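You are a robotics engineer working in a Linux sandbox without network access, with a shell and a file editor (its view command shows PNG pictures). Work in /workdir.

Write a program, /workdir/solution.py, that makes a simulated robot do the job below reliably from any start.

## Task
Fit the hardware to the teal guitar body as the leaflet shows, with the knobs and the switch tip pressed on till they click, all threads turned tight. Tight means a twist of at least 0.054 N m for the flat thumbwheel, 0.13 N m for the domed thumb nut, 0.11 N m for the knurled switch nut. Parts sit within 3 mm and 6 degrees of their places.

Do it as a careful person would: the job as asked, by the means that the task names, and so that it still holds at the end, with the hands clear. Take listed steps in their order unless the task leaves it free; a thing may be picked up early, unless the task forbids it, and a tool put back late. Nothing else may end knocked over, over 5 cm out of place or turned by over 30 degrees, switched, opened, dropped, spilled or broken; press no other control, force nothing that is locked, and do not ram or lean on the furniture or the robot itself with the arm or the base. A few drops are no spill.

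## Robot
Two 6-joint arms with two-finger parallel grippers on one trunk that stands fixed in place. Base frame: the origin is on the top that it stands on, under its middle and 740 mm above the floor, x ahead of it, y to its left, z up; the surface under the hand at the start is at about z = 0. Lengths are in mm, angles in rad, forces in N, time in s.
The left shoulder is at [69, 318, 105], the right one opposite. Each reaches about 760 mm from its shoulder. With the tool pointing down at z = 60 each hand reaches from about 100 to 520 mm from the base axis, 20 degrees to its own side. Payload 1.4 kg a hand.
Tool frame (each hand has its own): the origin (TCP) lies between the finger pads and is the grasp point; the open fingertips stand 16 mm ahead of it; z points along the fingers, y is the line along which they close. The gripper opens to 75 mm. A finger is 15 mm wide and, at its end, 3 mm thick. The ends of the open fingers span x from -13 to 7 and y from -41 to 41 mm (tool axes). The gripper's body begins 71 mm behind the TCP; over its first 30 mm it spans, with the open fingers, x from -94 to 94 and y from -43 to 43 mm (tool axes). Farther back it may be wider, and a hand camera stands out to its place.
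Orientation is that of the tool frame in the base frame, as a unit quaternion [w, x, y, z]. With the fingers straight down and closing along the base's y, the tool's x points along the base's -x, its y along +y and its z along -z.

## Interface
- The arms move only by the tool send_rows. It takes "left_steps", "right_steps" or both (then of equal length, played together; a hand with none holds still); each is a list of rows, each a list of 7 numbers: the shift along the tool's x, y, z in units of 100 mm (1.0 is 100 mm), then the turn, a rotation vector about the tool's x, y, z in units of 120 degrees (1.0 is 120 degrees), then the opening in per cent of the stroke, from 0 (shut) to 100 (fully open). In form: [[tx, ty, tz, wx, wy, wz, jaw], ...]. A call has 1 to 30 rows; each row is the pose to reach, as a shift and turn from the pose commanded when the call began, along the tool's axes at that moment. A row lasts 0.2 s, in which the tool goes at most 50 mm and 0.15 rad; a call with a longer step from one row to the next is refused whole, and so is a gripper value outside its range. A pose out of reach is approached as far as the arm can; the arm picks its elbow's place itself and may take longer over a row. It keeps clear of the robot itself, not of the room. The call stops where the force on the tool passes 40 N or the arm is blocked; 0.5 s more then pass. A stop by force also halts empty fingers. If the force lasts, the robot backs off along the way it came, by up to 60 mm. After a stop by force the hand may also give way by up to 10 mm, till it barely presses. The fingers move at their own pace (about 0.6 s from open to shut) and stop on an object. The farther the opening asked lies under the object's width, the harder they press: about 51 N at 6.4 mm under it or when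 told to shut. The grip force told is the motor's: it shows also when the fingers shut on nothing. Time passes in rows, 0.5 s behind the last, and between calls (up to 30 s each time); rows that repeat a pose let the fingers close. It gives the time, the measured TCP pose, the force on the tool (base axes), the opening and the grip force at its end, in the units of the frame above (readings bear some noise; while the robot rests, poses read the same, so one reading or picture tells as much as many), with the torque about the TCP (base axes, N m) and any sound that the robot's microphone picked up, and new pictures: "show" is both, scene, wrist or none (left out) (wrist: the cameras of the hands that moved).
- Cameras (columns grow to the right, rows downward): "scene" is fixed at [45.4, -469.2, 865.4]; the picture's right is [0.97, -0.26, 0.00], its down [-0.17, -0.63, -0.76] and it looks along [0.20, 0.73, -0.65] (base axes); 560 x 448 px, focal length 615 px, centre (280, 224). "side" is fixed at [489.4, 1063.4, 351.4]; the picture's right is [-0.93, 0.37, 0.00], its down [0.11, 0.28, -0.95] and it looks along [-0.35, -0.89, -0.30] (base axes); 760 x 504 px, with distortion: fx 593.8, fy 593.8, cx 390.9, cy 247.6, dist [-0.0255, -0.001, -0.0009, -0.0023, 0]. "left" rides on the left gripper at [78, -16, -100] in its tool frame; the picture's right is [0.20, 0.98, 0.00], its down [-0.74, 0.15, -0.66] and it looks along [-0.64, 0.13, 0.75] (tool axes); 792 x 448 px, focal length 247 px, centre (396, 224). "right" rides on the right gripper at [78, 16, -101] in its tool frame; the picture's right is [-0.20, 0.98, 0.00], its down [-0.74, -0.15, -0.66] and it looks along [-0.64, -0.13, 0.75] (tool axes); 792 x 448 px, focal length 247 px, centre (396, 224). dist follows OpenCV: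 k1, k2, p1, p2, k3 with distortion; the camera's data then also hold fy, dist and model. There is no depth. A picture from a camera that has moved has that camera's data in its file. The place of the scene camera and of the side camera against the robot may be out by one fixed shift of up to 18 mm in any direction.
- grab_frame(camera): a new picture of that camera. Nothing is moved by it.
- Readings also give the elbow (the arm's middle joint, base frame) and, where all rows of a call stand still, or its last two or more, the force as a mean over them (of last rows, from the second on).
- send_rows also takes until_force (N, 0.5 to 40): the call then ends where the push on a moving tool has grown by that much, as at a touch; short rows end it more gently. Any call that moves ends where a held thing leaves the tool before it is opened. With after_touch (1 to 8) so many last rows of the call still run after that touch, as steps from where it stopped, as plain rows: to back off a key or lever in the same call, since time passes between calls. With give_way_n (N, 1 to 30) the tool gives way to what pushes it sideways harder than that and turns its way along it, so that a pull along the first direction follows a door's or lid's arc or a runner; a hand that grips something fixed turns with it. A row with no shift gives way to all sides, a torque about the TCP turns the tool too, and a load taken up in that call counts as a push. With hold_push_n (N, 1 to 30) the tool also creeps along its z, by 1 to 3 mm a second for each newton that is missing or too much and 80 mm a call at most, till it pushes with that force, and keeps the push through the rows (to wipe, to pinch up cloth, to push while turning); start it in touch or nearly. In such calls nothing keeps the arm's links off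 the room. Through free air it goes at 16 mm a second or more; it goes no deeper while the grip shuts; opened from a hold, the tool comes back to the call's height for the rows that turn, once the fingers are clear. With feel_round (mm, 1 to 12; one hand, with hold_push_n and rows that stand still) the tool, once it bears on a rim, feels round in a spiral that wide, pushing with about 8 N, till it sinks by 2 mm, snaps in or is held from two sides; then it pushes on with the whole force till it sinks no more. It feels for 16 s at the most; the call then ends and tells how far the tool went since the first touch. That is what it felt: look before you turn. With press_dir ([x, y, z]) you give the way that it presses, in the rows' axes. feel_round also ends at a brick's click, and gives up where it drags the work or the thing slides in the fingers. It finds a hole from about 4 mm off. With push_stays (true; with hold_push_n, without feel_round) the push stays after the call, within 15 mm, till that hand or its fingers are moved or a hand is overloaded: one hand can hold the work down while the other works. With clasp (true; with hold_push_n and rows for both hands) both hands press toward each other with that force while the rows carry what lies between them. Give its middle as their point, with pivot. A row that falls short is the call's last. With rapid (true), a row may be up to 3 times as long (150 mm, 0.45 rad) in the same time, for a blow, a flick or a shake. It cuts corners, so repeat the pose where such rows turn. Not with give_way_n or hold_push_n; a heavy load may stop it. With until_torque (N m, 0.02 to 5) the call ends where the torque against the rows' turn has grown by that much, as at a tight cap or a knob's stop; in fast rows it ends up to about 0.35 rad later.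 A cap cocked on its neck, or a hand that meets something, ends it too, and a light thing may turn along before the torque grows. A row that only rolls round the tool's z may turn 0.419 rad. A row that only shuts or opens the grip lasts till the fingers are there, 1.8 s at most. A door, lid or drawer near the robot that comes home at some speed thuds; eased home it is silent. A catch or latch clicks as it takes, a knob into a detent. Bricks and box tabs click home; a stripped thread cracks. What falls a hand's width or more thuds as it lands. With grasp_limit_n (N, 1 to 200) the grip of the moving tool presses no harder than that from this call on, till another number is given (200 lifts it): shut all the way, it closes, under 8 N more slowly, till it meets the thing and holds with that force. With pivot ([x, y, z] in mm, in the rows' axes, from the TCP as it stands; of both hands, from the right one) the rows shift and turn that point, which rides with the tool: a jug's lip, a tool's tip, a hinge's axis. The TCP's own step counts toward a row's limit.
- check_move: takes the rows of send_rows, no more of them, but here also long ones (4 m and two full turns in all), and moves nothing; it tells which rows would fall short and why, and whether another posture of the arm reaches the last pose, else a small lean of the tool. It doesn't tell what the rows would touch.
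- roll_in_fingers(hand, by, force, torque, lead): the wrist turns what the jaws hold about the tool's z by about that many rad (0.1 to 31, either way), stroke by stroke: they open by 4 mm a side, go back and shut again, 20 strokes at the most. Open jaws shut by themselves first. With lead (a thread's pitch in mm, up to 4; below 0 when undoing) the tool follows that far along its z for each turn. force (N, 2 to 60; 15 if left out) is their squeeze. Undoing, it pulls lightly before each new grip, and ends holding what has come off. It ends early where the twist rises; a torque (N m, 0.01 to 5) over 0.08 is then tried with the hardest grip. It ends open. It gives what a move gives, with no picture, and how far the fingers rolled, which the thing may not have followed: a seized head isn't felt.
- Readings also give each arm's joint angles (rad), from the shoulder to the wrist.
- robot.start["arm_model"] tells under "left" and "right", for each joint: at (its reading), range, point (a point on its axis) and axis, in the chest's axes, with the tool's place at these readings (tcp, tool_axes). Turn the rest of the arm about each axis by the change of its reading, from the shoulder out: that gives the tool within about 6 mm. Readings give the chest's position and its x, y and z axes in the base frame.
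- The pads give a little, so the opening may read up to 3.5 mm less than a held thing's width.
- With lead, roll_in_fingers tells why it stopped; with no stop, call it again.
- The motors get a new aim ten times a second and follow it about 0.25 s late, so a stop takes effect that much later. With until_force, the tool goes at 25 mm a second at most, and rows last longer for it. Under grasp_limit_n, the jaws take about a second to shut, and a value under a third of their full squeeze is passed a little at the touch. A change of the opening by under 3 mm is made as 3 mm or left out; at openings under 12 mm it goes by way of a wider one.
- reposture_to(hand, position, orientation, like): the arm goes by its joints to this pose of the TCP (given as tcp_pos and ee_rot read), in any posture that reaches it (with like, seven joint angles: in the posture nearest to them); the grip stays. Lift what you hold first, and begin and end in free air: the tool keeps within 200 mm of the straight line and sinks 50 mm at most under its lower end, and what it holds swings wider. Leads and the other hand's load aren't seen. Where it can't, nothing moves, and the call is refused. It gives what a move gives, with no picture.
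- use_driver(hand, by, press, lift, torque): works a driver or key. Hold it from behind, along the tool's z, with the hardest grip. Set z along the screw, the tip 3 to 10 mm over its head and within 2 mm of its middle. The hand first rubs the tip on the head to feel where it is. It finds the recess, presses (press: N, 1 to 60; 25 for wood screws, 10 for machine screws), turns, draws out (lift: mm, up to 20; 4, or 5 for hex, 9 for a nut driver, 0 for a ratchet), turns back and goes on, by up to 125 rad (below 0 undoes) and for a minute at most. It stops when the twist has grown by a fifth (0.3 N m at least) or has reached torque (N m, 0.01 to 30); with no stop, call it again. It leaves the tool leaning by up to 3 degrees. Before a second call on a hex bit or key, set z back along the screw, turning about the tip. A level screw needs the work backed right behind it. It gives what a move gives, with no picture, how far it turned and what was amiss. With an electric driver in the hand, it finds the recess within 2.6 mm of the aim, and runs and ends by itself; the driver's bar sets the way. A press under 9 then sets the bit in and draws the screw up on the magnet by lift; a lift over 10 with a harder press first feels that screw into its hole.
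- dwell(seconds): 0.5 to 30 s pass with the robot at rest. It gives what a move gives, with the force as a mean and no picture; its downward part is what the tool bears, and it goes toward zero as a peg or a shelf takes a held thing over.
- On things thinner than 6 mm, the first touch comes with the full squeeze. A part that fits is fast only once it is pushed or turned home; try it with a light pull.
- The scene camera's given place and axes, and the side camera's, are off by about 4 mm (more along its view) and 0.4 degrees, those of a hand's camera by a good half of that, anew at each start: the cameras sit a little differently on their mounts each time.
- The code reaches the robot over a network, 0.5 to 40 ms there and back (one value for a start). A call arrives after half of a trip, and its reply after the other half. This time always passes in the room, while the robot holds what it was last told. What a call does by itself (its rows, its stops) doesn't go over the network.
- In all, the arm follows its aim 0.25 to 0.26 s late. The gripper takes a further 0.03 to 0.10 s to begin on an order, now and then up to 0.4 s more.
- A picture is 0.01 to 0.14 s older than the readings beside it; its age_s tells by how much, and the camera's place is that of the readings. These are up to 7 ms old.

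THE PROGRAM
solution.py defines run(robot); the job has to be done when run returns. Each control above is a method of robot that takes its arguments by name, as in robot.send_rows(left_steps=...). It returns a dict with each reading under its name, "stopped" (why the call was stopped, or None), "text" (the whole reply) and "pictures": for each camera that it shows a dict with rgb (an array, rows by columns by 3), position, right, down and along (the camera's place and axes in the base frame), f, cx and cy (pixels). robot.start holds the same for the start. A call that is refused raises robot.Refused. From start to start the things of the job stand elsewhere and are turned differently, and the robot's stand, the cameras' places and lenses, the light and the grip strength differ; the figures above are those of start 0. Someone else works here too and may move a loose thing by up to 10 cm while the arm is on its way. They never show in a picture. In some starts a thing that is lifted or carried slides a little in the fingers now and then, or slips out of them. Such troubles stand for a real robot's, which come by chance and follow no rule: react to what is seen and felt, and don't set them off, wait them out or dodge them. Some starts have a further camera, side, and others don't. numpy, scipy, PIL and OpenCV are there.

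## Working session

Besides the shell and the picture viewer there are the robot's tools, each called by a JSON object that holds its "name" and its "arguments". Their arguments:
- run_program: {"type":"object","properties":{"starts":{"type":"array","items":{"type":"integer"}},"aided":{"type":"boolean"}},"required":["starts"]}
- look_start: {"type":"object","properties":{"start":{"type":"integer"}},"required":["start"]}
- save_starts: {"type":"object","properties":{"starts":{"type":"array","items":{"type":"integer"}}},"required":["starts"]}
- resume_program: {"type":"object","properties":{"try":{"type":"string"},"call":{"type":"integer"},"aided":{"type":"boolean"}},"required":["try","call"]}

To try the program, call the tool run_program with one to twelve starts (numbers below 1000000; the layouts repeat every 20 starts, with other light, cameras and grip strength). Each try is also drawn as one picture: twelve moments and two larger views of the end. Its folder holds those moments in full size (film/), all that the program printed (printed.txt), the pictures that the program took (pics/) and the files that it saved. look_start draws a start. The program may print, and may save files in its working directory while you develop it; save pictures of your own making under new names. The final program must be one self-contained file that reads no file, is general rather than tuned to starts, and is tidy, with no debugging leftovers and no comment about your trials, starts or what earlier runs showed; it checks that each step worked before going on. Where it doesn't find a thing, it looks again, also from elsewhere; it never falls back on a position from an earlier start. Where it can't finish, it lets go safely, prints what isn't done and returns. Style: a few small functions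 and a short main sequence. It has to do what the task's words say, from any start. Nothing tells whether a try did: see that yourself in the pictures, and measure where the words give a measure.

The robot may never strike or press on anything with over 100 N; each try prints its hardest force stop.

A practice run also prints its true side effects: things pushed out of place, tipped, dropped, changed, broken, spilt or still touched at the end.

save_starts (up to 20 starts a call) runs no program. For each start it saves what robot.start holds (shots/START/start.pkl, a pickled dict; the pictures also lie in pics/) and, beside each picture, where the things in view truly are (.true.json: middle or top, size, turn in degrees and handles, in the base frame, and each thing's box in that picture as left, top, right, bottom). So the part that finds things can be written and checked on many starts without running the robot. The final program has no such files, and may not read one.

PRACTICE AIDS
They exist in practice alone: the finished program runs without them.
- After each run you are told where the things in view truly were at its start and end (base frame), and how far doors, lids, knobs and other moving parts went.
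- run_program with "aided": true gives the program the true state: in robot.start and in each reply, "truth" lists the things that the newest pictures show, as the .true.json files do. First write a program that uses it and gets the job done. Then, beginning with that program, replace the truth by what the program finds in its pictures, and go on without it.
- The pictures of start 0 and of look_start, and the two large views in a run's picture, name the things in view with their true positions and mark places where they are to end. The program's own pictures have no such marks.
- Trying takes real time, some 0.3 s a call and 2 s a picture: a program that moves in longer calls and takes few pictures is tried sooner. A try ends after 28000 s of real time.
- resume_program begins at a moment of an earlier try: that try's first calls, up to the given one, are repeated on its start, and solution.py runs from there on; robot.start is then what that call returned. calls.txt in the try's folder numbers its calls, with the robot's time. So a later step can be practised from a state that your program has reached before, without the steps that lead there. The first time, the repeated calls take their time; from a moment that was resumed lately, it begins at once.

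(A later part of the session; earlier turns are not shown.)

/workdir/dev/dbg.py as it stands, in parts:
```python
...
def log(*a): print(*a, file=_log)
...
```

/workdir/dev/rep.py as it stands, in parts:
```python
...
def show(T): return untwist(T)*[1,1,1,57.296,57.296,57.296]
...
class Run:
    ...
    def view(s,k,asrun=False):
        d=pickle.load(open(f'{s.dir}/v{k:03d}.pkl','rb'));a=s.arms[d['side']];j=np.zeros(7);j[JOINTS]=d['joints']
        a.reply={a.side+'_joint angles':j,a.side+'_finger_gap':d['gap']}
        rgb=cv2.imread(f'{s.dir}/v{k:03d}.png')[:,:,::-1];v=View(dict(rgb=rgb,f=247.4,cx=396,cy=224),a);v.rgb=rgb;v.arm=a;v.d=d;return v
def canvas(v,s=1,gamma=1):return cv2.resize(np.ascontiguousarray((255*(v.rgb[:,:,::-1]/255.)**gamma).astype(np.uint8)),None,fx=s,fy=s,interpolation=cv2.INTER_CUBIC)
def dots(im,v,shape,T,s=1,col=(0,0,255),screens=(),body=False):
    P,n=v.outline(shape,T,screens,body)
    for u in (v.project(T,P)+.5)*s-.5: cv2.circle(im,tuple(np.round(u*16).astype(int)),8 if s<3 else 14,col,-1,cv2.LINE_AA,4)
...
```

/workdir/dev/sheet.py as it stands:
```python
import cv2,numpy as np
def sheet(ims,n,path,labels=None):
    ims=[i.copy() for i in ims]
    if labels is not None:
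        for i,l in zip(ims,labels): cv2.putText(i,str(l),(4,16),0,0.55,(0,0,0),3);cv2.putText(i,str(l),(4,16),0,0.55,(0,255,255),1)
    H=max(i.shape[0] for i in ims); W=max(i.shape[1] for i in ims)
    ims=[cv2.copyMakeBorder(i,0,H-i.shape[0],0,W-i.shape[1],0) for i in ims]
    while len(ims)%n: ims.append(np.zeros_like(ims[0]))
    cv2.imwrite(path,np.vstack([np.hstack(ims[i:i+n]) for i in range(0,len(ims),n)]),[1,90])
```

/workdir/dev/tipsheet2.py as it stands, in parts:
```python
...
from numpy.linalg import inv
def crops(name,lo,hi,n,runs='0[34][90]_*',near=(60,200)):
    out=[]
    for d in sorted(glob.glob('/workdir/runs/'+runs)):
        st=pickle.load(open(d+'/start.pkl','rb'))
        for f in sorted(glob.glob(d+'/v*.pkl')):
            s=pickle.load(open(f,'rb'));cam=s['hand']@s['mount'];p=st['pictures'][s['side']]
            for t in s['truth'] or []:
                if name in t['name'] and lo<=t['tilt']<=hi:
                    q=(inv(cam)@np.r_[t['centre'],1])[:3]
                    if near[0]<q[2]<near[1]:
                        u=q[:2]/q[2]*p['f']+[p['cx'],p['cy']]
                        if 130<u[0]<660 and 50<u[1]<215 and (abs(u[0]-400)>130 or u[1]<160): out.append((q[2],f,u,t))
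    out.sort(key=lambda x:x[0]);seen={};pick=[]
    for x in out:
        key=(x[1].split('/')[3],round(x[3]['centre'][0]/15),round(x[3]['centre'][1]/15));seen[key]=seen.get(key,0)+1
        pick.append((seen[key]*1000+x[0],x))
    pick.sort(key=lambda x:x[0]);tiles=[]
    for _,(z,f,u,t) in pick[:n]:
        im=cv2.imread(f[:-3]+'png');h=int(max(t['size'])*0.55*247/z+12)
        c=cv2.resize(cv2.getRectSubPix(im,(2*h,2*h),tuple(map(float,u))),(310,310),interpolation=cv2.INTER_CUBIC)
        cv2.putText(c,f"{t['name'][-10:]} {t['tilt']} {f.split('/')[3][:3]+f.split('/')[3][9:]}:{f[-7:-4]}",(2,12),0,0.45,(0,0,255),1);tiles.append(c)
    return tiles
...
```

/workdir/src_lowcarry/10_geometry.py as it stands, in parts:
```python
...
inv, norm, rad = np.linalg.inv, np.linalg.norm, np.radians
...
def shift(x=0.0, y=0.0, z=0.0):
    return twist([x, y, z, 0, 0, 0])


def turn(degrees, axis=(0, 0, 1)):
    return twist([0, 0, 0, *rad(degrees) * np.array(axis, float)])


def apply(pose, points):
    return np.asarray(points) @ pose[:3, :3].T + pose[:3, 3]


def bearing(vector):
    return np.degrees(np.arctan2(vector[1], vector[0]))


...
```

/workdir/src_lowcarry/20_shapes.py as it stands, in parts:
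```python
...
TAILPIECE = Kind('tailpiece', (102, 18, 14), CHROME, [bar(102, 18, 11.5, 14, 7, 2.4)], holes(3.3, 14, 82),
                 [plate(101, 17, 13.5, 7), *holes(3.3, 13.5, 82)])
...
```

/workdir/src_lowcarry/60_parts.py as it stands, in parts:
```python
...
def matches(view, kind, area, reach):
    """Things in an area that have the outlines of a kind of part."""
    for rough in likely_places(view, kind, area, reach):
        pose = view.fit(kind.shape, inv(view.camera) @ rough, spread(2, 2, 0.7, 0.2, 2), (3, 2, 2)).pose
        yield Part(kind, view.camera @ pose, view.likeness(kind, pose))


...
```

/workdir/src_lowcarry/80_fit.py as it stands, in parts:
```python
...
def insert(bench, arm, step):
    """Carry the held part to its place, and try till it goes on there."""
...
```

View /workdir/view/a.jpg

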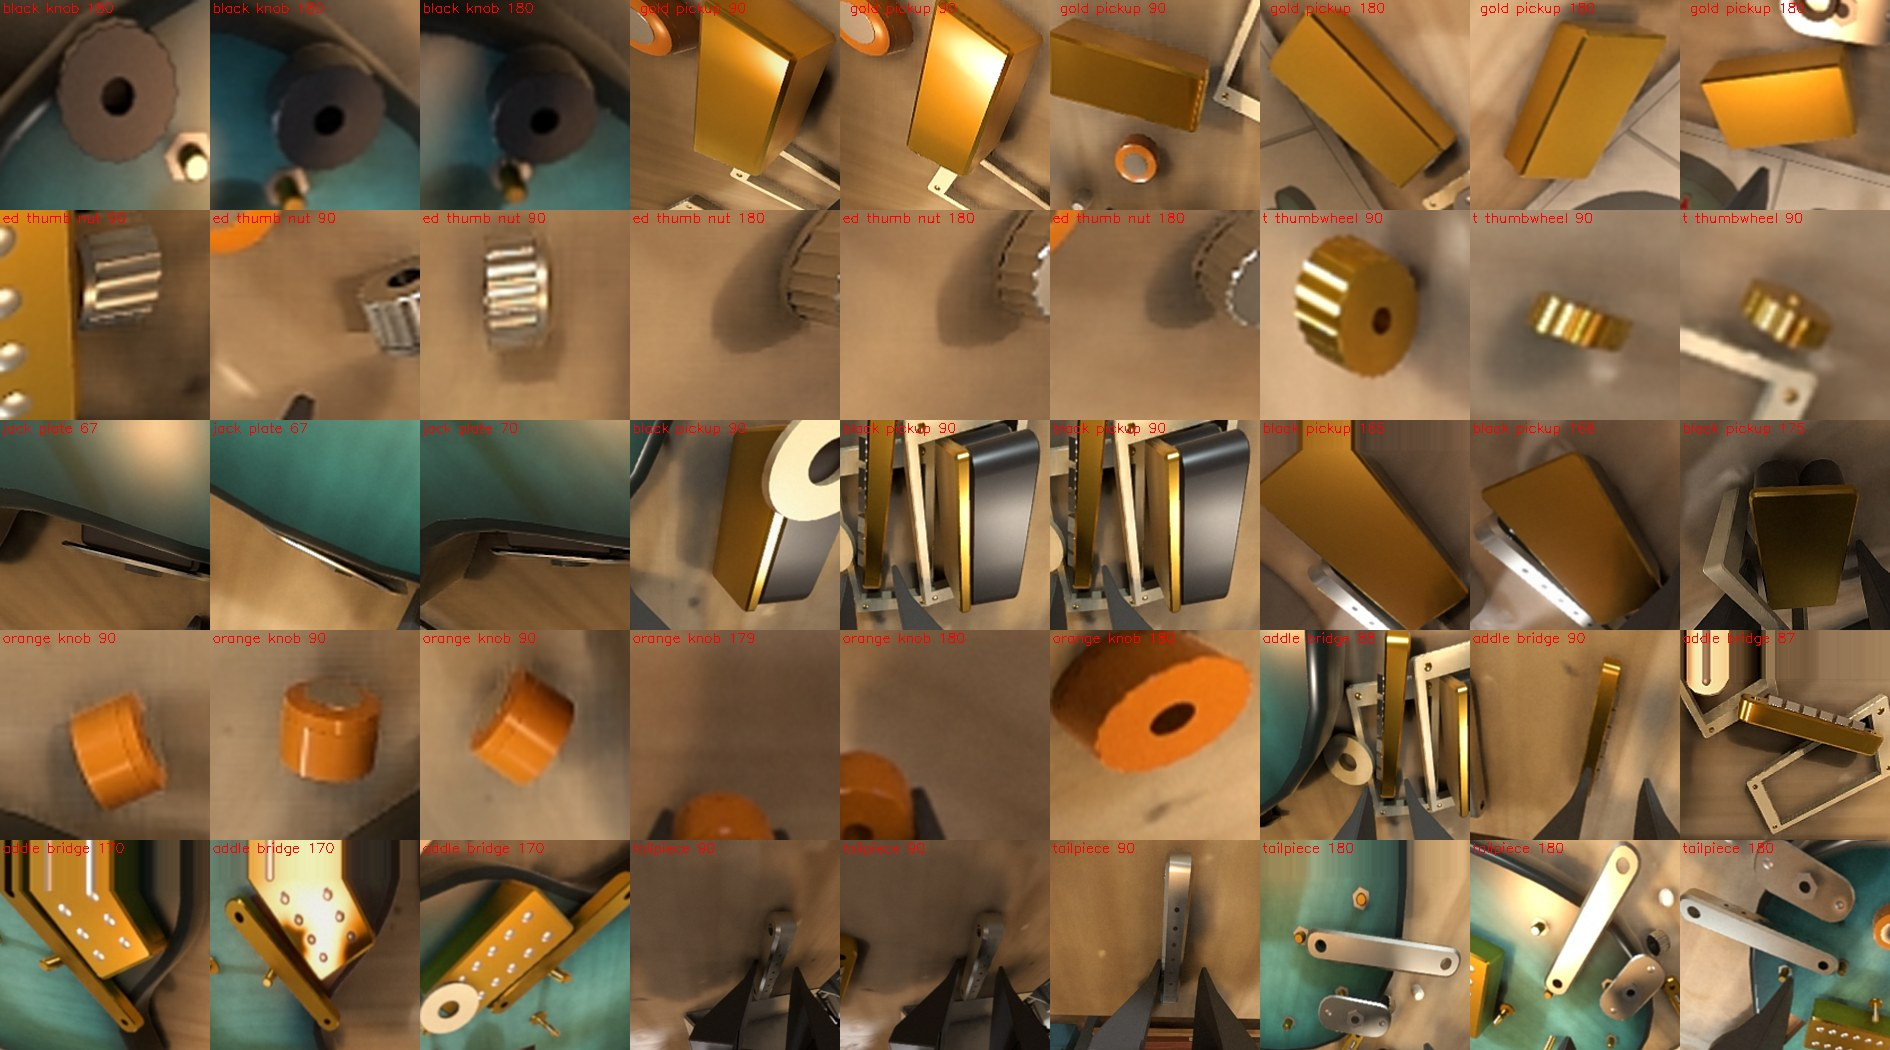

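```bash
cd /workdir/dev; sed -i "s/for d in sorted(glob.glob('\/workdir\/runs\/'+runs)):/for d in sorted(x for r in runs.split() for x in glob.glob('\/workdir\/runs\/'+r+'_*')):/; s/runs='0\[34\]\[90\]_\*'/runs=__import__('os').environ.get('RUNS','039 040')/" tipsheet2.py; python3 tipsheet2.py tailpiece:0:3:5 tailpiece:85:95:5 tailpiece:170:180:2 jack:60:75:6
```

```text
(no output)
```

View /workdir/view/a.jpg

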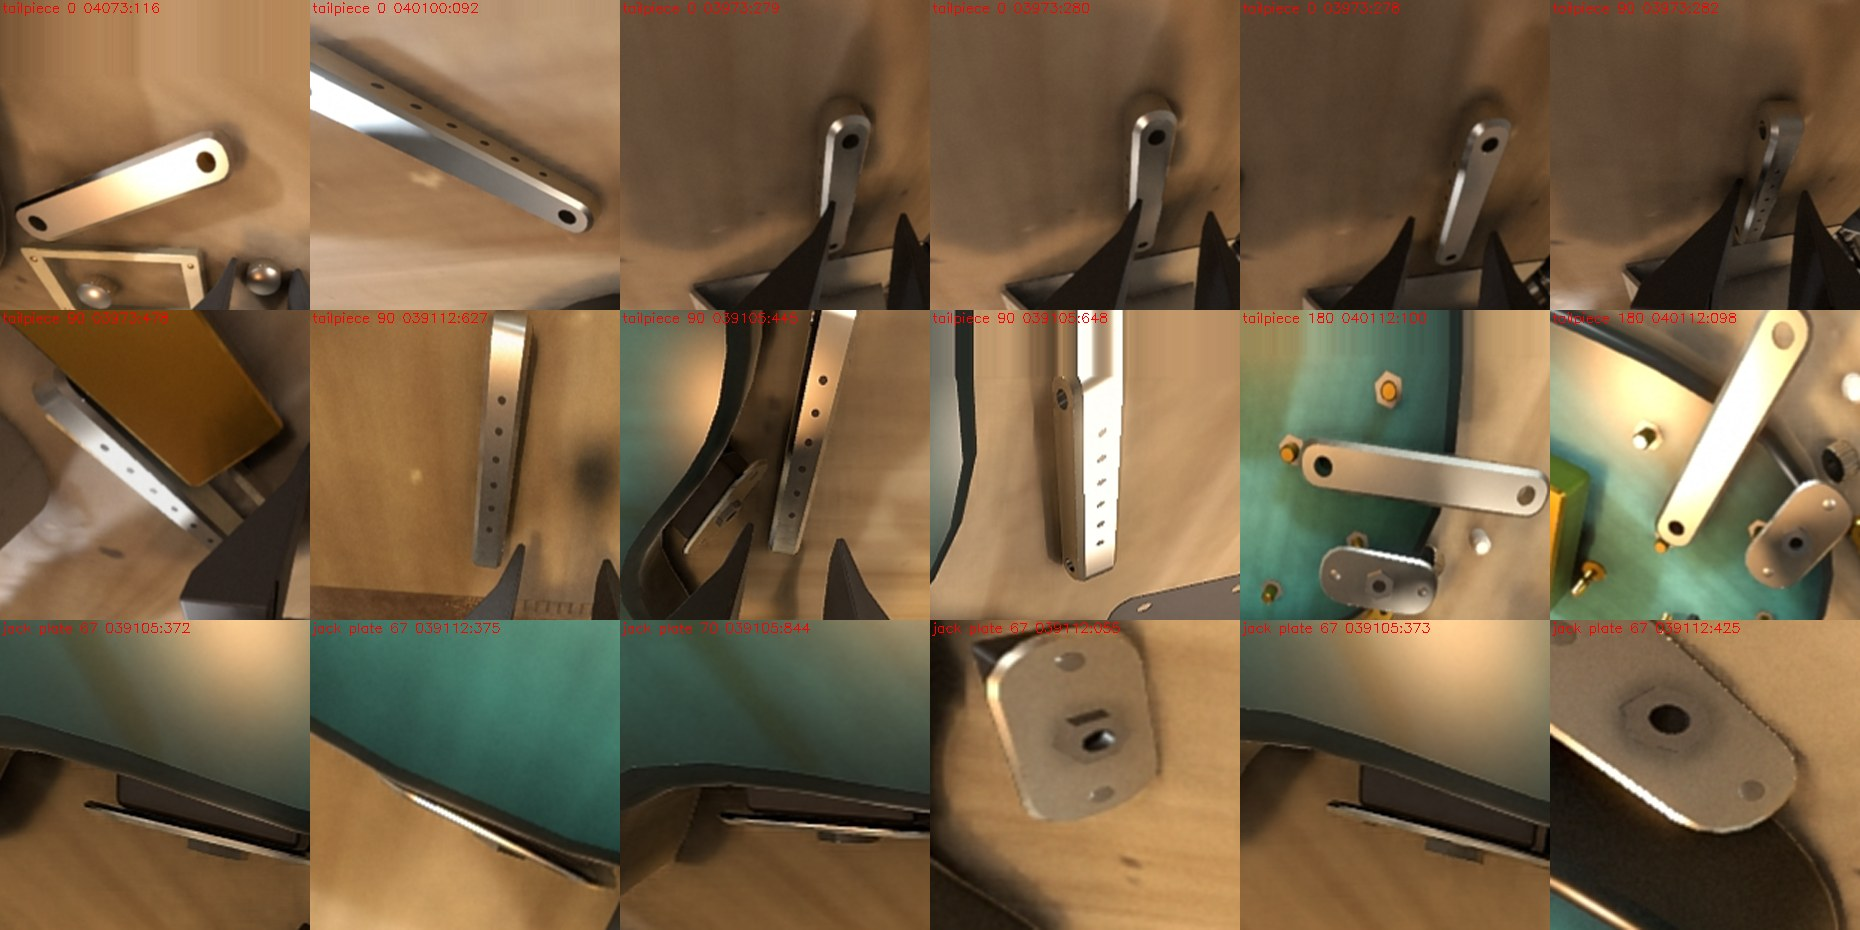

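```bash
cd /workdir; n=$(grep -n "\[view 272\]" runs/039_start73/log.txt | cut -d: -f1); sed -n "$((n-12)),$((n+75))p" runs/039_start73/log.txt | grep -v "^TRUTH\|check " | cut -c1-150; grep -n -A60 "9 tailpiece $" runs/038_start133/log.txt | grep -v "check " | cut -c1-130 | head -70
```

```text
  #1083 t=1180.3 rows r n=14 {'rapid': True, 'until_torque': 0.22600000000000003} z=67.8 Fz=2.1 gap=18.4 
    turned 223.22435698296871 1785.7375600842365 [-0.09, 0.15, 0.11] [  0.06   0.42   6.12  -7.59  -9.99 -73.68]
  #1084 t=1182.1 rows r n=1  z=67.3 Fz=0.0 gap=30.2 
  #1085 t=1185.6 rows r n=15 {'rapid': True} z=66.9 Fz=-2.0 gap=30.2 
  [view 271]
    body [352.43  49.2   42.11  -0.44   0.43  -2.14] edges 250 sup 0.85
    off [ 1.57 -1.26  0.05]
  #1087 t=1186.6 rows r n=1  z=67.0 Fz=0.6 gap=18.7 
  #1088 t=1190.0 rows r n=14 {'rapid': True, 'until_torque': 0.22600000000000003} z=66.3 Fz=0.3 gap=18.7 
    turned 222.93787808540333 2008.6754381696398 [0.16, -0.29, 0.04] [  1.93  -1.76   6.02  -7.27 -11.23 -73.79]
  #1089 t=1190.7 rows r n=1  z=67.2 Fz=-0.2 gap=30.6 
  #1090 t=1194.2 rows r n=15 {'rapid': True} z=68.6 Fz=1.6 gap=30.6 
  [view 272]
    body [353.5   50.53  43.2   -0.17   0.04  -2.08] edges 251 sup 0.85
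    off [1.37 0.73 1.1 ]
  #1092 t=1195.3 rows r n=1  z=67.6 Fz=-0.3 gap=18.4 
  #1093 t=1196.6 rows r n=14 {'rapid': True, 'until_torque': 0.22600000000000003} z=67.5 Fz=-2.0 gap=18.4 stopped in row 4 (right hand): the torque gr
    turned 38.56005961230441 2047.2354977819443 [-0.03, 0.09, -0.13] [ -0.68   0.96   6.61  11.91  -8.08 111.25]
  #1094 t=1197.6 rows r n=1  z=67.8 Fz=-0.8 gap=30.2 
  #1095 t=1198.7 rows r n=3 {'rapid': True} z=69.1 Fz=-1.7 gap=30.2 
  [view 273]
    body [352.82  50.91  42.84  -0.35   0.22  -2.27] edges 243 sup 0.81
    off [ 1.75 -1.55  1.73]
  #1097 t=1199.9 rows r n=3  z=67.5 Fz=0.2 gap=30.2 
    off [-1.38  0.28  1.3 ]
  #1098 t=1200.8 rows r n=2  z=67.0 Fz=-0.1 gap=30.2 
    off [-0.88 -0.04  0.32]
  #1099 t=1201.7 rows r n=1  z=66.1 Fz=-0.7 gap=18.4 
  #1100 t=1202.6 rows r n=14 {'rapid': True, 'until_torque': 0.22600000000000003} z=66.1 Fz=-0.6 gap=18.4 stopped in row 2 (right hand): the torque gr
    turned 6.187944187412897 2053.423441969357 [-0.11, 0.09, -0.18] [ -0.07  -0.73   5.42  14.82  -5.05 143.39]
  #1101 t=1203.5 rows r n=1  z=66.3 Fz=-0.4 gap=28.4 
  #1102 t=1204.3 rows r n=1  z=93.6 Fz=-1.8 gap=28.4 
  [view 274]
    body [354.77  48.83  43.37  -0.32   0.22  -2.78] edges 280 sup 0.84
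    sits [[ 0.86  0.86  0.64  0.5 ]
 [ 4.81  4.99  7.38 11.41]]
RESULT 8 switch nut ok True
CHECKPOINT 1103 9 tailpiece 
    arm left 0
  #1104 t=1205.2 rows l n=1  z=126.5 Fz=-0.3 gap=33.1 
  #1105 t=1205.9 rows l n=1  z=126.5 Fz=0.9 gap=33.1 
  cpu 0.8
  #1106 t=1207.4 rows r n=1  z=128.9 Fz=0.5 gap=28.4 
  #1107 t=1208.1 rows r n=1  z=130.3 Fz=-1.0 gap=32.4 
  #1108 t=1213.1 rows r n=20  z=127.1 Fz=-1.3 gap=32.4 
  #1110 t=1217.3 rows l n=18  z=112.1 Fz=0.7 gap=33.1 
  #1111 t=1218.7 rows l n=4  z=107.3 Fz=-2.6 gap=33.1 
  #1112 t=1219.8 rows l n=3  z=54.0 Fz=2.6 gap=33.1 
  [view 275]
    spot [590.41 459.08   1.85  -0.     0.   100.01] score 0.59 moved [-29.07  11.16] 4.880999858050828
  #1114 t=1221.3 rows l n=5  z=29.5 Fz=-0.6 gap=33.1 
  #1115 t=1222.2 rows l n=2  z=17.9 Fz=-0.6 gap=33.1 
  #1116 t=1223.8 rows l n=5 {'hold_push_n': 3} z=14.7 Fz=3.5 gap=33.1 
  [view 276]
    part [596.89 460.8    3.34  -0.     0.   100.93] like 0.30
  #1118 t=1224.5 rows l n=1  z=14.7 Fz=2.3 gap=33.1 
  #1119 t=1225.3 rows l n=1  z=26.6 Fz=-2.1 gap=33.1 
  #1120 t=1226.2 rows l n=2  z=119.5 Fz=-1.9 gap=33.1 
  #1121 t=1227.3 rows l n=1  z=123.5 Fz=2.0 gap=74.9 
  #1122 t=1230.8 rows l n=14  z=110.7 Fz=3.3 gap=74.9 
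  [view 277]
    dropped [(array([625.64, 450.11,   3.04,   0.  ,   0.  ,  96.63]), np.float64(0.96))]
TROUBLE the tailpiece is no longer where it was
    arm left 0
  #1124 t=1232.0 rows l n=1  z=109.5 Fz=-3.3 gap=32.0 
  #1125 t=1232.7 rows l n=1  z=110.9 Fz=1.0 gap=32.0 
  cpu 0.8
  #1126 t=1234.2 rows r n=1  z=127.3 Fz=0.4 gap=32.4 
  cpu 0.9
  #1128 t=1238.4 rows l n=14  z=110.5 Fz=-0.9 gap=32.0 
  #1129 t=1239.5 rows l n=3  z=40.4 Fz=-1.0 gap=32.0 
  [view 278]
    spot [629.92 445.73   3.62  -0.24   0.04  96.47] score 0.94 moved [ 4.28 -4.38] -0.1670781137700601
  #1131 t=1240.7 rows l n=3  z=32.7 Fz=-2.1 gap=32.0 
  #1132 t=1241.8 rows l n=3  z=28.5 Fz=5.6 gap=32.0 
  #1133 t=1243.3 rows l n=5 {'hold_push_n': 3} z=28.3 Fz=4.3 gap=32.0 
  #1134 t=1244.8 rows l n=5 {'hold_push_n': 3} z=28.3 Fz=3.6 gap=32.0 
  [view 279]
    part [624.89 444.64   1.95   0.    -0.    96.21] like 0.91
    landed False [ 1.05 16.98]
  #1136 t=1245.8 rows l n=2  z=28.1 Fz=3.1 gap=32.0 
  #1137 t=1247.0 rows l n=3  z=27.4 Fz=2.6 gap=32.0 
  #1138 t=1248.5 rows l n=5 {'hold_push_n': 3} z=27.5 Fz=4.4 gap=32.0 
  #1139 t=1250.0 rows l n=5 {'hold_push_n': 3} z=27.5 Fz=5.0 gap=32.0 
  [view 280]
    part [621.64 445.03   1.95   0.    -0.    96.92] like 0.91
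    landed False [ 1.84 16.  ]
1008:CHECKPOINT 658 9 tailpiece 
1009-    arm left 0
1010-  #659 t=778.5 rows l n=1  z=127.6 Fz=0.4 gap=31.6 
1011-  #660 t=779.2 rows l n=1  z=127.6 Fz=0.1 gap=31.6 
1012-  cpu 1.4
1013-  #661 t=781.3 rows r n=1  z=127.4 Fz=1.6 gap=28.5 
1014-  #662 t=782.5 rows r n=1  z=128.7 Fz=-1.1 gap=32.4 
1015-  #663 t=787.7 rows r n=20  z=123.9 Fz=1.4 gap=32.4 
1016-  #665 t=792.1 rows l n=18  z=112.2 Fz=-0.8 gap=31.6 
1017-  #666 t=793.5 rows l n=4  z=108.4 Fz=-0.3 gap=31.6 
1018-  #667 t=794.6 rows l n=3  z=56.2 Fz=1.8 gap=31.6 
1019-  [view 156]
1020-    spot [610.8  450.44   1.46   0.01   0.01  96.92] score 0.73 moved [-7.13  1.81] 1.6570909131699665
1021-  #669 t=795.9 rows l n=3  z=22.3 Fz=-0.2 gap=31.6 
1022-  #670 t=796.8 rows l n=2  z=20.3 Fz=0.4 gap=31.6 
1023-  #671 t=798.3 rows l n=5 {'hold_push_n': 3} z=17.0 Fz=2.4 gap=31.6 
1024-  [view 157]
1025-    part [606.17 444.95   4.13  -0.     0.    96.1 ] like 0.41
1026-    landed True [-7.44  7.65]
1027-  #673 t=799.3 rows l n=2  z=20.1 Fz=-0.7 gap=31.6 
1028-  #674 t=800.2 rows l n=2  z=25.8 Fz=0.7 gap=31.6 
1029-  #675 t=801.8 rows l n=5 {'hold_push_n': 3} z=17.1 Fz=1.0 gap=31.6 
1030-  [view 158]
1031-    part [601.94 446.85   4.75  -0.     0.    96.21] like 0.35
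1032-  #677 t=802.6 rows l n=1  z=17.1 Fz=0.5 gap=31.6 
1033-  #678 t=803.4 rows l n=1  z=32.5 Fz=-0.7 gap=31.6 
1034-  #679 t=804.4 rows l n=2  z=115.6 Fz=2.0 gap=31.6 
1035-  #680 t=805.8 rows l n=1  z=120.1 Fz=-0.8 gap=74.9 
1036-  #681 t=809.4 rows l n=14  z=115.4 Fz=0.9 gap=74.9 
1037-  [view 159]
1038-    dropped []
1039-  #683 t=810.6 rows l n=2  z=121.7 Fz=1.9 gap=74.9 
1040-  [view 160]
1041-    dropped []
1042-  #685 t=813.4 rows l n=8  z=113.2 Fz=2.2 gap=74.9 
1043-  [view 161]
1044-    dropped [(array([621.4 , 446.65,   0.28,   0.  ,   0.  ,  96.79]), np.float64(0.93))]
1045-TROUBLE the tailpiece is no longer where it was
1046-    arm left 0
1047-  #687 t=814.9 rows l n=1  z=109.5 Fz=-2.1 gap=32.4 
1048-  #688 t=815.7 rows l n=1  z=109.5 Fz=-1.8 gap=32.4 
1049-  cpu 1.1
1050-  #689 t=817.5 rows r n=1  z=123.9 Fz=-0.3 gap=32.4 
1051-  cpu 1.1
1052-  #691 t=824.1 rows l n=24  z=117.5 Fz=2.2 gap=32.4 
1053-  #692 t=825.4 rows l n=3  z=45.3 Fz=-0.4 gap=32.4 
1054-  [view 162]
1055-    spot [630.71 449.65   0.71   0.07   0.01  96.81] score 0.95 moved [9.31 3.  ] 0.021734853403103216
1056-  #694 t=826.3 rows l n=1  z=46.9 Fz=0.9 gap=32.4 
1057-  #695 t=827.4 rows l n=2  z=119.5 Fz=-1.9 gap=32.4 
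1058-  #696 t=828.5 rows l n=1  z=111.7 Fz=-2.8 gap=74.9 
1059-  #697 t=832.1 rows l n=14  z=113.6 Fz=-3.4 gap=74.9 
1060-  [view 163]
1061-    dropped [(array([624.33, 447.31,   1.91,   0.  ,   0.  ,  96.49]), np.float64(0.95))]
1062-TROUBLE a pose is out of reach
1063-    arm left 0
1064-  #699 t=833.5 rows l n=1  z=113.1 Fz=0.2 gap=32.4 
1065-  #700 t=834.3 rows l n=1  z=113.1 Fz=0.3 gap=32.4 
1066-  cpu 1.0
1067-  #701 t=836.0 rows r n=1  z=124.0 Fz=-0.3 gap=32.4 
1068-  cpu 1.1
```

```bash
cd /workdir/dev; cat > /tmp/j.py <<'E'
import sys; sys.path.insert(0,'/workdir/dev')
from rep import *
for name,ks in (('039_start73',range(275,285)),('038_start133',range(156,170))):
    R=Run(name);print(R.arms['left'].limits.T)
    for k in ks:
        v=R.view(k);h=v.arm.hand;out=h[:2,3]-v.arm.foot
        print(k,v.arm.side,v.joints,'hand',h[:3,3],'r %.0f'%norm(out),'z axis in radial frame',apply(turn(-bearing(out)),h[:3,2]),'roll %.0f'%(bearing(h[:3,0])-bearing(out)))
E
python3 /tmp/j.py; grep -n -E "^ *(112[89]|113[0-9])[ :.]" ../runs/039_start73/calls.txt | cut -c1-250 | head -12
```

```text
[[-2.58 -1.54  0.03 -1.54  0.03 -2.06]
 [ 3.02  2.06  3.05  1.54  3.11  2.06]]
275 left [-0.34  1.05  0.54  1.32  1.4  -1.73] hand [615.94 477.29  48.56] r 584 z axis in radial frame [-0.3   0.18  0.94] roll -104
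276 left [-0.36  0.87  1.03  1.03  1.42 -1.67] hand [582.17 485.25   8.97] r 554 z axis in radial frame [-0.28  0.15  0.95] roll -101
277 left [-0.39  0.85  0.7   1.11  1.56  0.03] hand [588.09 485.71 107.98] r 560 z axis in radial frame [-0.54  0.    0.84] roll 0
278 left [-0.38  0.89  0.91  1.08  1.17 -1.76] hand [610.93 455.47  36.51] r 573 z axis in radial frame [-0.33  0.37  0.87] roll -107
279 left [-0.35  0.95  0.85  1.02  1.18 -1.73] hand [635.56 448.31  25.5 ] r 594 z axis in radial frame [-0.37  0.36  0.86] roll -106
280 left [-0.35  0.92  0.91  0.99  1.18 -1.74] hand [631.49 447.89  25.06] r 590 z axis in radial frame [-0.37  0.36  0.86] roll -107
281 left [-0.35  0.91  0.96  1.04  1.19 -1.71] hand [607.7  443.33  10.16] r 566 z axis in radial frame [-0.3   0.36  0.89] roll -104
282 left [-0.34  0.93  0.95  0.98  1.18 -1.73] hand [626.63 441.02  10.88] r 584 z axis in radial frame [-0.35  0.36  0.87] roll -106
283 left [-0.29  0.93  0.56  1.1   1.56  0.03] hand [628.31 440.4  113.81] r 585 z axis in radial frame [-0.59  0.    0.8 ] roll 0
284 left [-0.29  0.87  0.65  1.32  1.57  0.03] hand [563.68 423.22 100.18] r 519 z axis in radial frame [-0.39 -0.    0.92] roll 0
[[-2.58 -1.54  0.03 -1.54  0.03 -2.06]
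 [ 3.02  2.06  3.05  1.54  3.11  2.06]]
156 left [-0.34  0.99  0.64  1.26  1.4  -1.74] hand [614.12 476.39  50.2 ] r 582 z axis in radial frame [-0.31  0.17  0.93] roll -105
157 left [-0.34  0.97  0.84  1.09  1.41 -1.7 ] hand [610.46 477.91   9.9 ] r 579 z axis in radial frame [-0.3   0.16  0.94] roll -103
158 left [-0.33  0.93  0.92  1.07  1.41 -1.71] hand [605.6  469.26  10.46] r 571 z axis in radial frame [-0.3   0.16  0.94] roll -103
159 left [-0.35  1.03  0.35  1.29  1.57  0.02] hand [606.26 468.97 110.17] r 572 z axis in radial frame [-0.53  0.    0.85] roll -0
160 left [-0.35  0.77  0.77  1.23  1.57  0.03] hand [556.31 453.04 114.81] r 519 z axis in radial frame [-0.44  0.    0.9 ] roll 1
161 left [-0.43  0.98  0.46  1.34  1.53  0.99] hand [597.27 467.51 106.59] r 563 z axis in radial frame [-0.44 -0.    0.9 ] roll 62
162 left [-0.37  1.1   0.47  1.41  1.19 -1.75] hand [610.73 452.43  37.41] r 572 z axis in radial frame [-0.24  0.36  0.9 ] roll -105
163 left [-0.33  0.83  0.74  1.03  1.56  0.02] hand [613.43 455.16 111.22] r 575 z axis in radial frame [-0.59  0.    0.81] roll 0
164 left [-0.5   1.04  0.63  1.17  1.33  1.28] hand [612.81 475.58  46.69] r 580 z axis in radial frame [-0.39  0.18  0.9 ] roll 77
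165 left [-0.49  1.06  0.73  1.06  1.33  1.29] hand [618.58 469.7    9.63] r 584 z axis in radial frame [-0.38  0.18  0.91] roll 77
166 left [ 1.14 -0.08  2.2   1.11  1.57 -0.35] hand [147.81 122.8   39.59] r 198 z axis in radial frame [-0. -0.  1.] roll -26
167 left [ 1.14 -0.01  2.29  0.96  1.57 -0.38] hand [149.37 120.99   3.03] r 200 z axis in radial frame [ 0.01 -0.    1.  ] roll -28
168 left [ 1.14 -0.07  2.21  1.1   1.57 -0.38] hand [148.63 122.59  34.23] r 198 z axis in radial frame [0.01 0.   1.  ] roll -28
169 left [0.39 0.42 1.31 1.49 1.56 0.41] hand [359.4  139.42 112.8 ] r 340 z axis in radial frame [-0.    0.01  1.  ] roll 25
1128:1128 1238.4 s send_rows
1129:1129 1239.5 s send_rows
1130:1130 1239.5 s grab_frame
1131:1131 1240.7 s send_rows
1132:1132 1241.8 s send_rows
1133:1133 1243.3 s send_rows
1134:1134 1244.8 s send_rows
1135:1135 1244.8 s grab_frame
1136:1136 1245.8 s send_rows
1137:1137 1247.0 s send_rows
1138:1138 1248.5 s send_rows
1139:1139 1250.0 s send_rows
```

```bash
cd /workdir/dev; python3 - <<'E'
import cv2,numpy as np
ims=[cv2.imread(f'../runs/{r}/v{k:03d}.png')[0:330,130:660] for r,k in [('039_start73',275),('039_start73',276),('039_start73',278),('038_start133',156),('038_start133',157),('038_start133',162)]]
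cv2.imwrite('../view/a.jpg',(255*(np.vstack([np.hstack(ims[:3]),np.hstack(ims[3:])])/255)**0.7).astype(np.uint8),[1,85])
E
```

```text
(no output)
```

View /workdir/view/a.jpg

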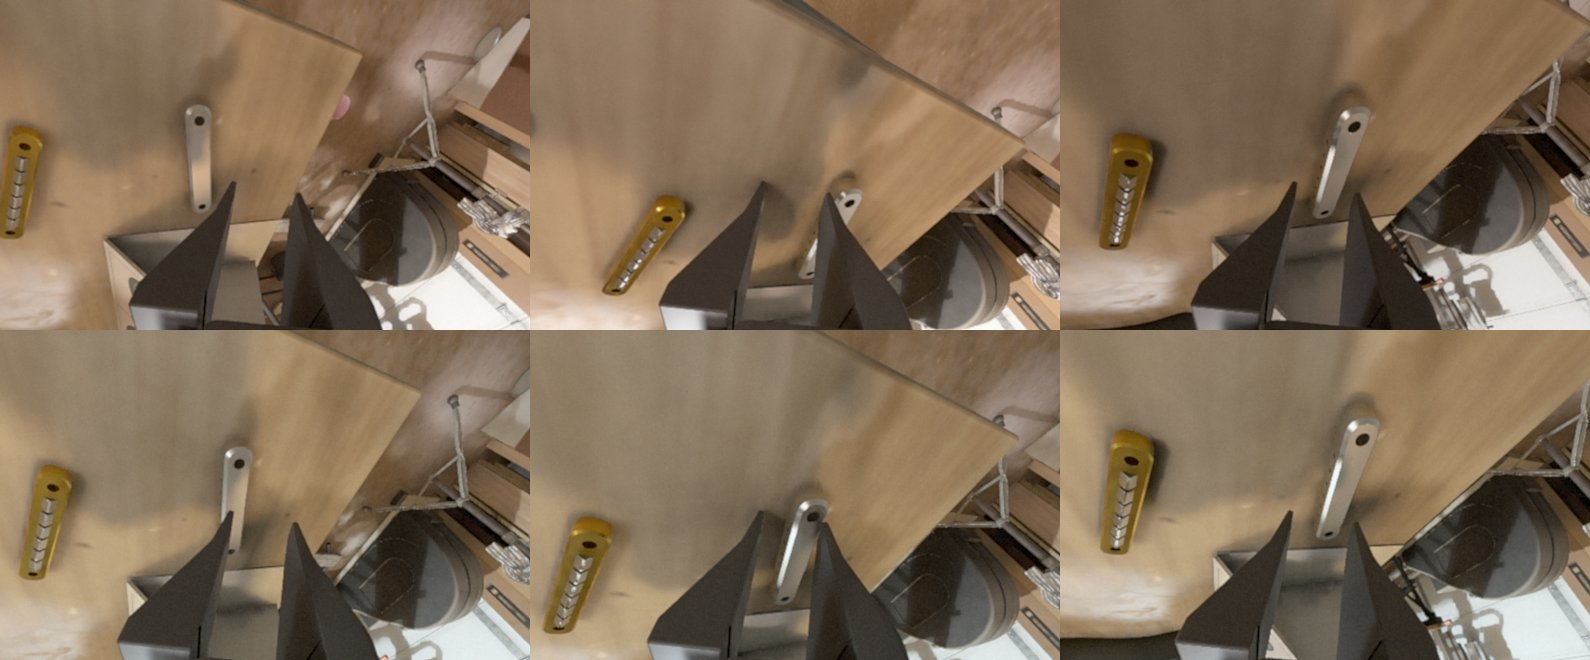

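```bash
cd /workdir/dev; cat > /tmp/j.py <<'E'
import sys; sys.path.insert(0,'/workdir/dev')
from rep import *
ims=[]
for name,k,at in (('039_start73',275,(624,449,2,96.5)),('038_start133',156,(622,447,1,96.7)),('038_start133',157,(622,447,1,96.7))):
    R=Run(name);v=R.view(k);pose=shift(*at[:3])@turn(at[3]);im=canvas(v,2,0.7)
    dots(im,v,TAILPIECE.shape,inv(v.camera)@pose,2)
    for z in (1,8,15,-8):
        print(name,k,z,[(show(p.pose)[[0,1,2,5]],round(p.score,2)) for p in matches(v,TAILPIECE,shift(*at[:2],z),(75,75))][:2])
    ims.append(im[60:620,460:1060])
cv2.imwrite('../view/a.jpg',np.hstack(ims),[1,85])
E
python3 /tmp/j.py; cd ..; python3 - <<'E'
import glob,re,numpy as np
rows=[]
for f in sorted(glob.glob('runs/03[3-9]_*/log.txt')+glob.glob('runs/040_*/log.txt')):
    L=open(f).read().split('\n');first=False;side='l'
    for i,l in enumerate(L):
        m=re.search(r'rows ([lr]) ',l)
        if m: side=m.group(1)
        if l.startswith('    spot'): first=True
        if l.startswith('    landed') and first:
            first=False;p=[float(x) for x in re.findall(r'-?\d+\.?\d*',L[i-1])];o=[float(x) for x in re.findall(r'-?\d+\.?\d*',l)]
            rows.append((np.hypot(p[0]-60,p[1]-(300 if side=='l' else -300)),'True' in l,*o[:2]))
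R=np.array(rows,float)
for a,b in ((0,150),(150,250),(250,350),(350,430),(430,480),(480,530),(530,700)):
    s=R[(R[:,0]>=a)&(R[:,0]<b)];print(a,b,len(s),'landed %.2f'%s[:,1].mean(),'rms',np.sqrt((s[:,2:]**2).mean(0)).round(1),'max',abs(s[:,2:]).max(0).round(1))
E
```

```text
039_start73 275 1 [(array([589.57, 459.58,   0.81,  99.29]), np.float64(0.61)), (array([583.83, 477.65,   0.6 , 100.88]), np.float64(0.43))]
039_start73 275 8 [(array([580.19, 484.25,   7.62,  98.28]), np.float64(0.34)), (array([588.11, 463.33,   7.89,  99.74]), np.float64(0.55))]
039_start73 275 15 [(array([586.97, 466.69,  14.77, 100.43]), np.float64(0.52)), (array([579.94, 488.34,  15.  , 101.02]), np.float64(0.32))]
039_start73 275 -8 [(array([587.12, 454.18,  -8.01,  97.21]), np.float64(0.59)), (array([588.47, 466.24,  -8.24,  94.61]), np.float64(0.49))]
038_start133 156 1 [(array([611.04, 450.25,   1.02,  96.77]), np.float64(0.77)), (array([610.01, 457.68,   1.01,  97.24]), np.float64(0.57))]
038_start133 156 8 [(array([608.07, 453.45,   7.94,  96.94]), np.float64(0.57)), (array([606.48, 467.25,   7.78,  96.95]), np.float64(0.44))]
038_start133 156 15 [(array([604.94, 457.97,  14.99,  96.94]), np.float64(0.56)), (array([603.6 , 470.46,  14.9 ,  96.6 ]), np.float64(0.47))]
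038_start133 156 -8 [(array([615.45, 445.94,  -8.7 ,  96.46]), np.float64(0.95)), (array([613.04, 466.11,  -8.57,  96.54]), np.float64(0.41))]
038_start133 157 1 [(array([622.02, 449.76,   0.78,  96.26]), np.float64(0.72))]
038_start133 157 8 [(array([614.09, 460.55,   7.41,  99.5 ]), np.float64(0.57)), (array([616.05, 452.92,   8.55,  95.93]), np.float64(0.74))]
038_start133 157 15 [(array([608.29, 471.56,  15.97,  96.68]), np.float64(0.47)), (array([610.04, 459.04,  15.62,  96.51]), np.float64(0.45))]
038_start133 157 -8 [(array([627.84, 434.4 ,  -7.95,  99.45]), np.float64(0.65))]
0 150 80 landed 0.95 rms [2.3 1.6] max [13.   7.1]
150 250 240 landed 0.97 rms [1.8 1.1] max [8.9 5.5]
250 350 280 landed 0.96 rms [1.5 1.4] max [7.1 6.7]
350 430 130 landed 0.97 rms [1.8 1.2] max [5.4 4. ]
430 480 45 landed 0.98 rms [1.7 1. ] max [4.5 2.4]
480 530 22 landed 1.00 rms [2.8 3.2] max [5.9 9.6]
530 700 9 landed 0.89 rms [4.  6.7] max [ 8.7 17. ]
```

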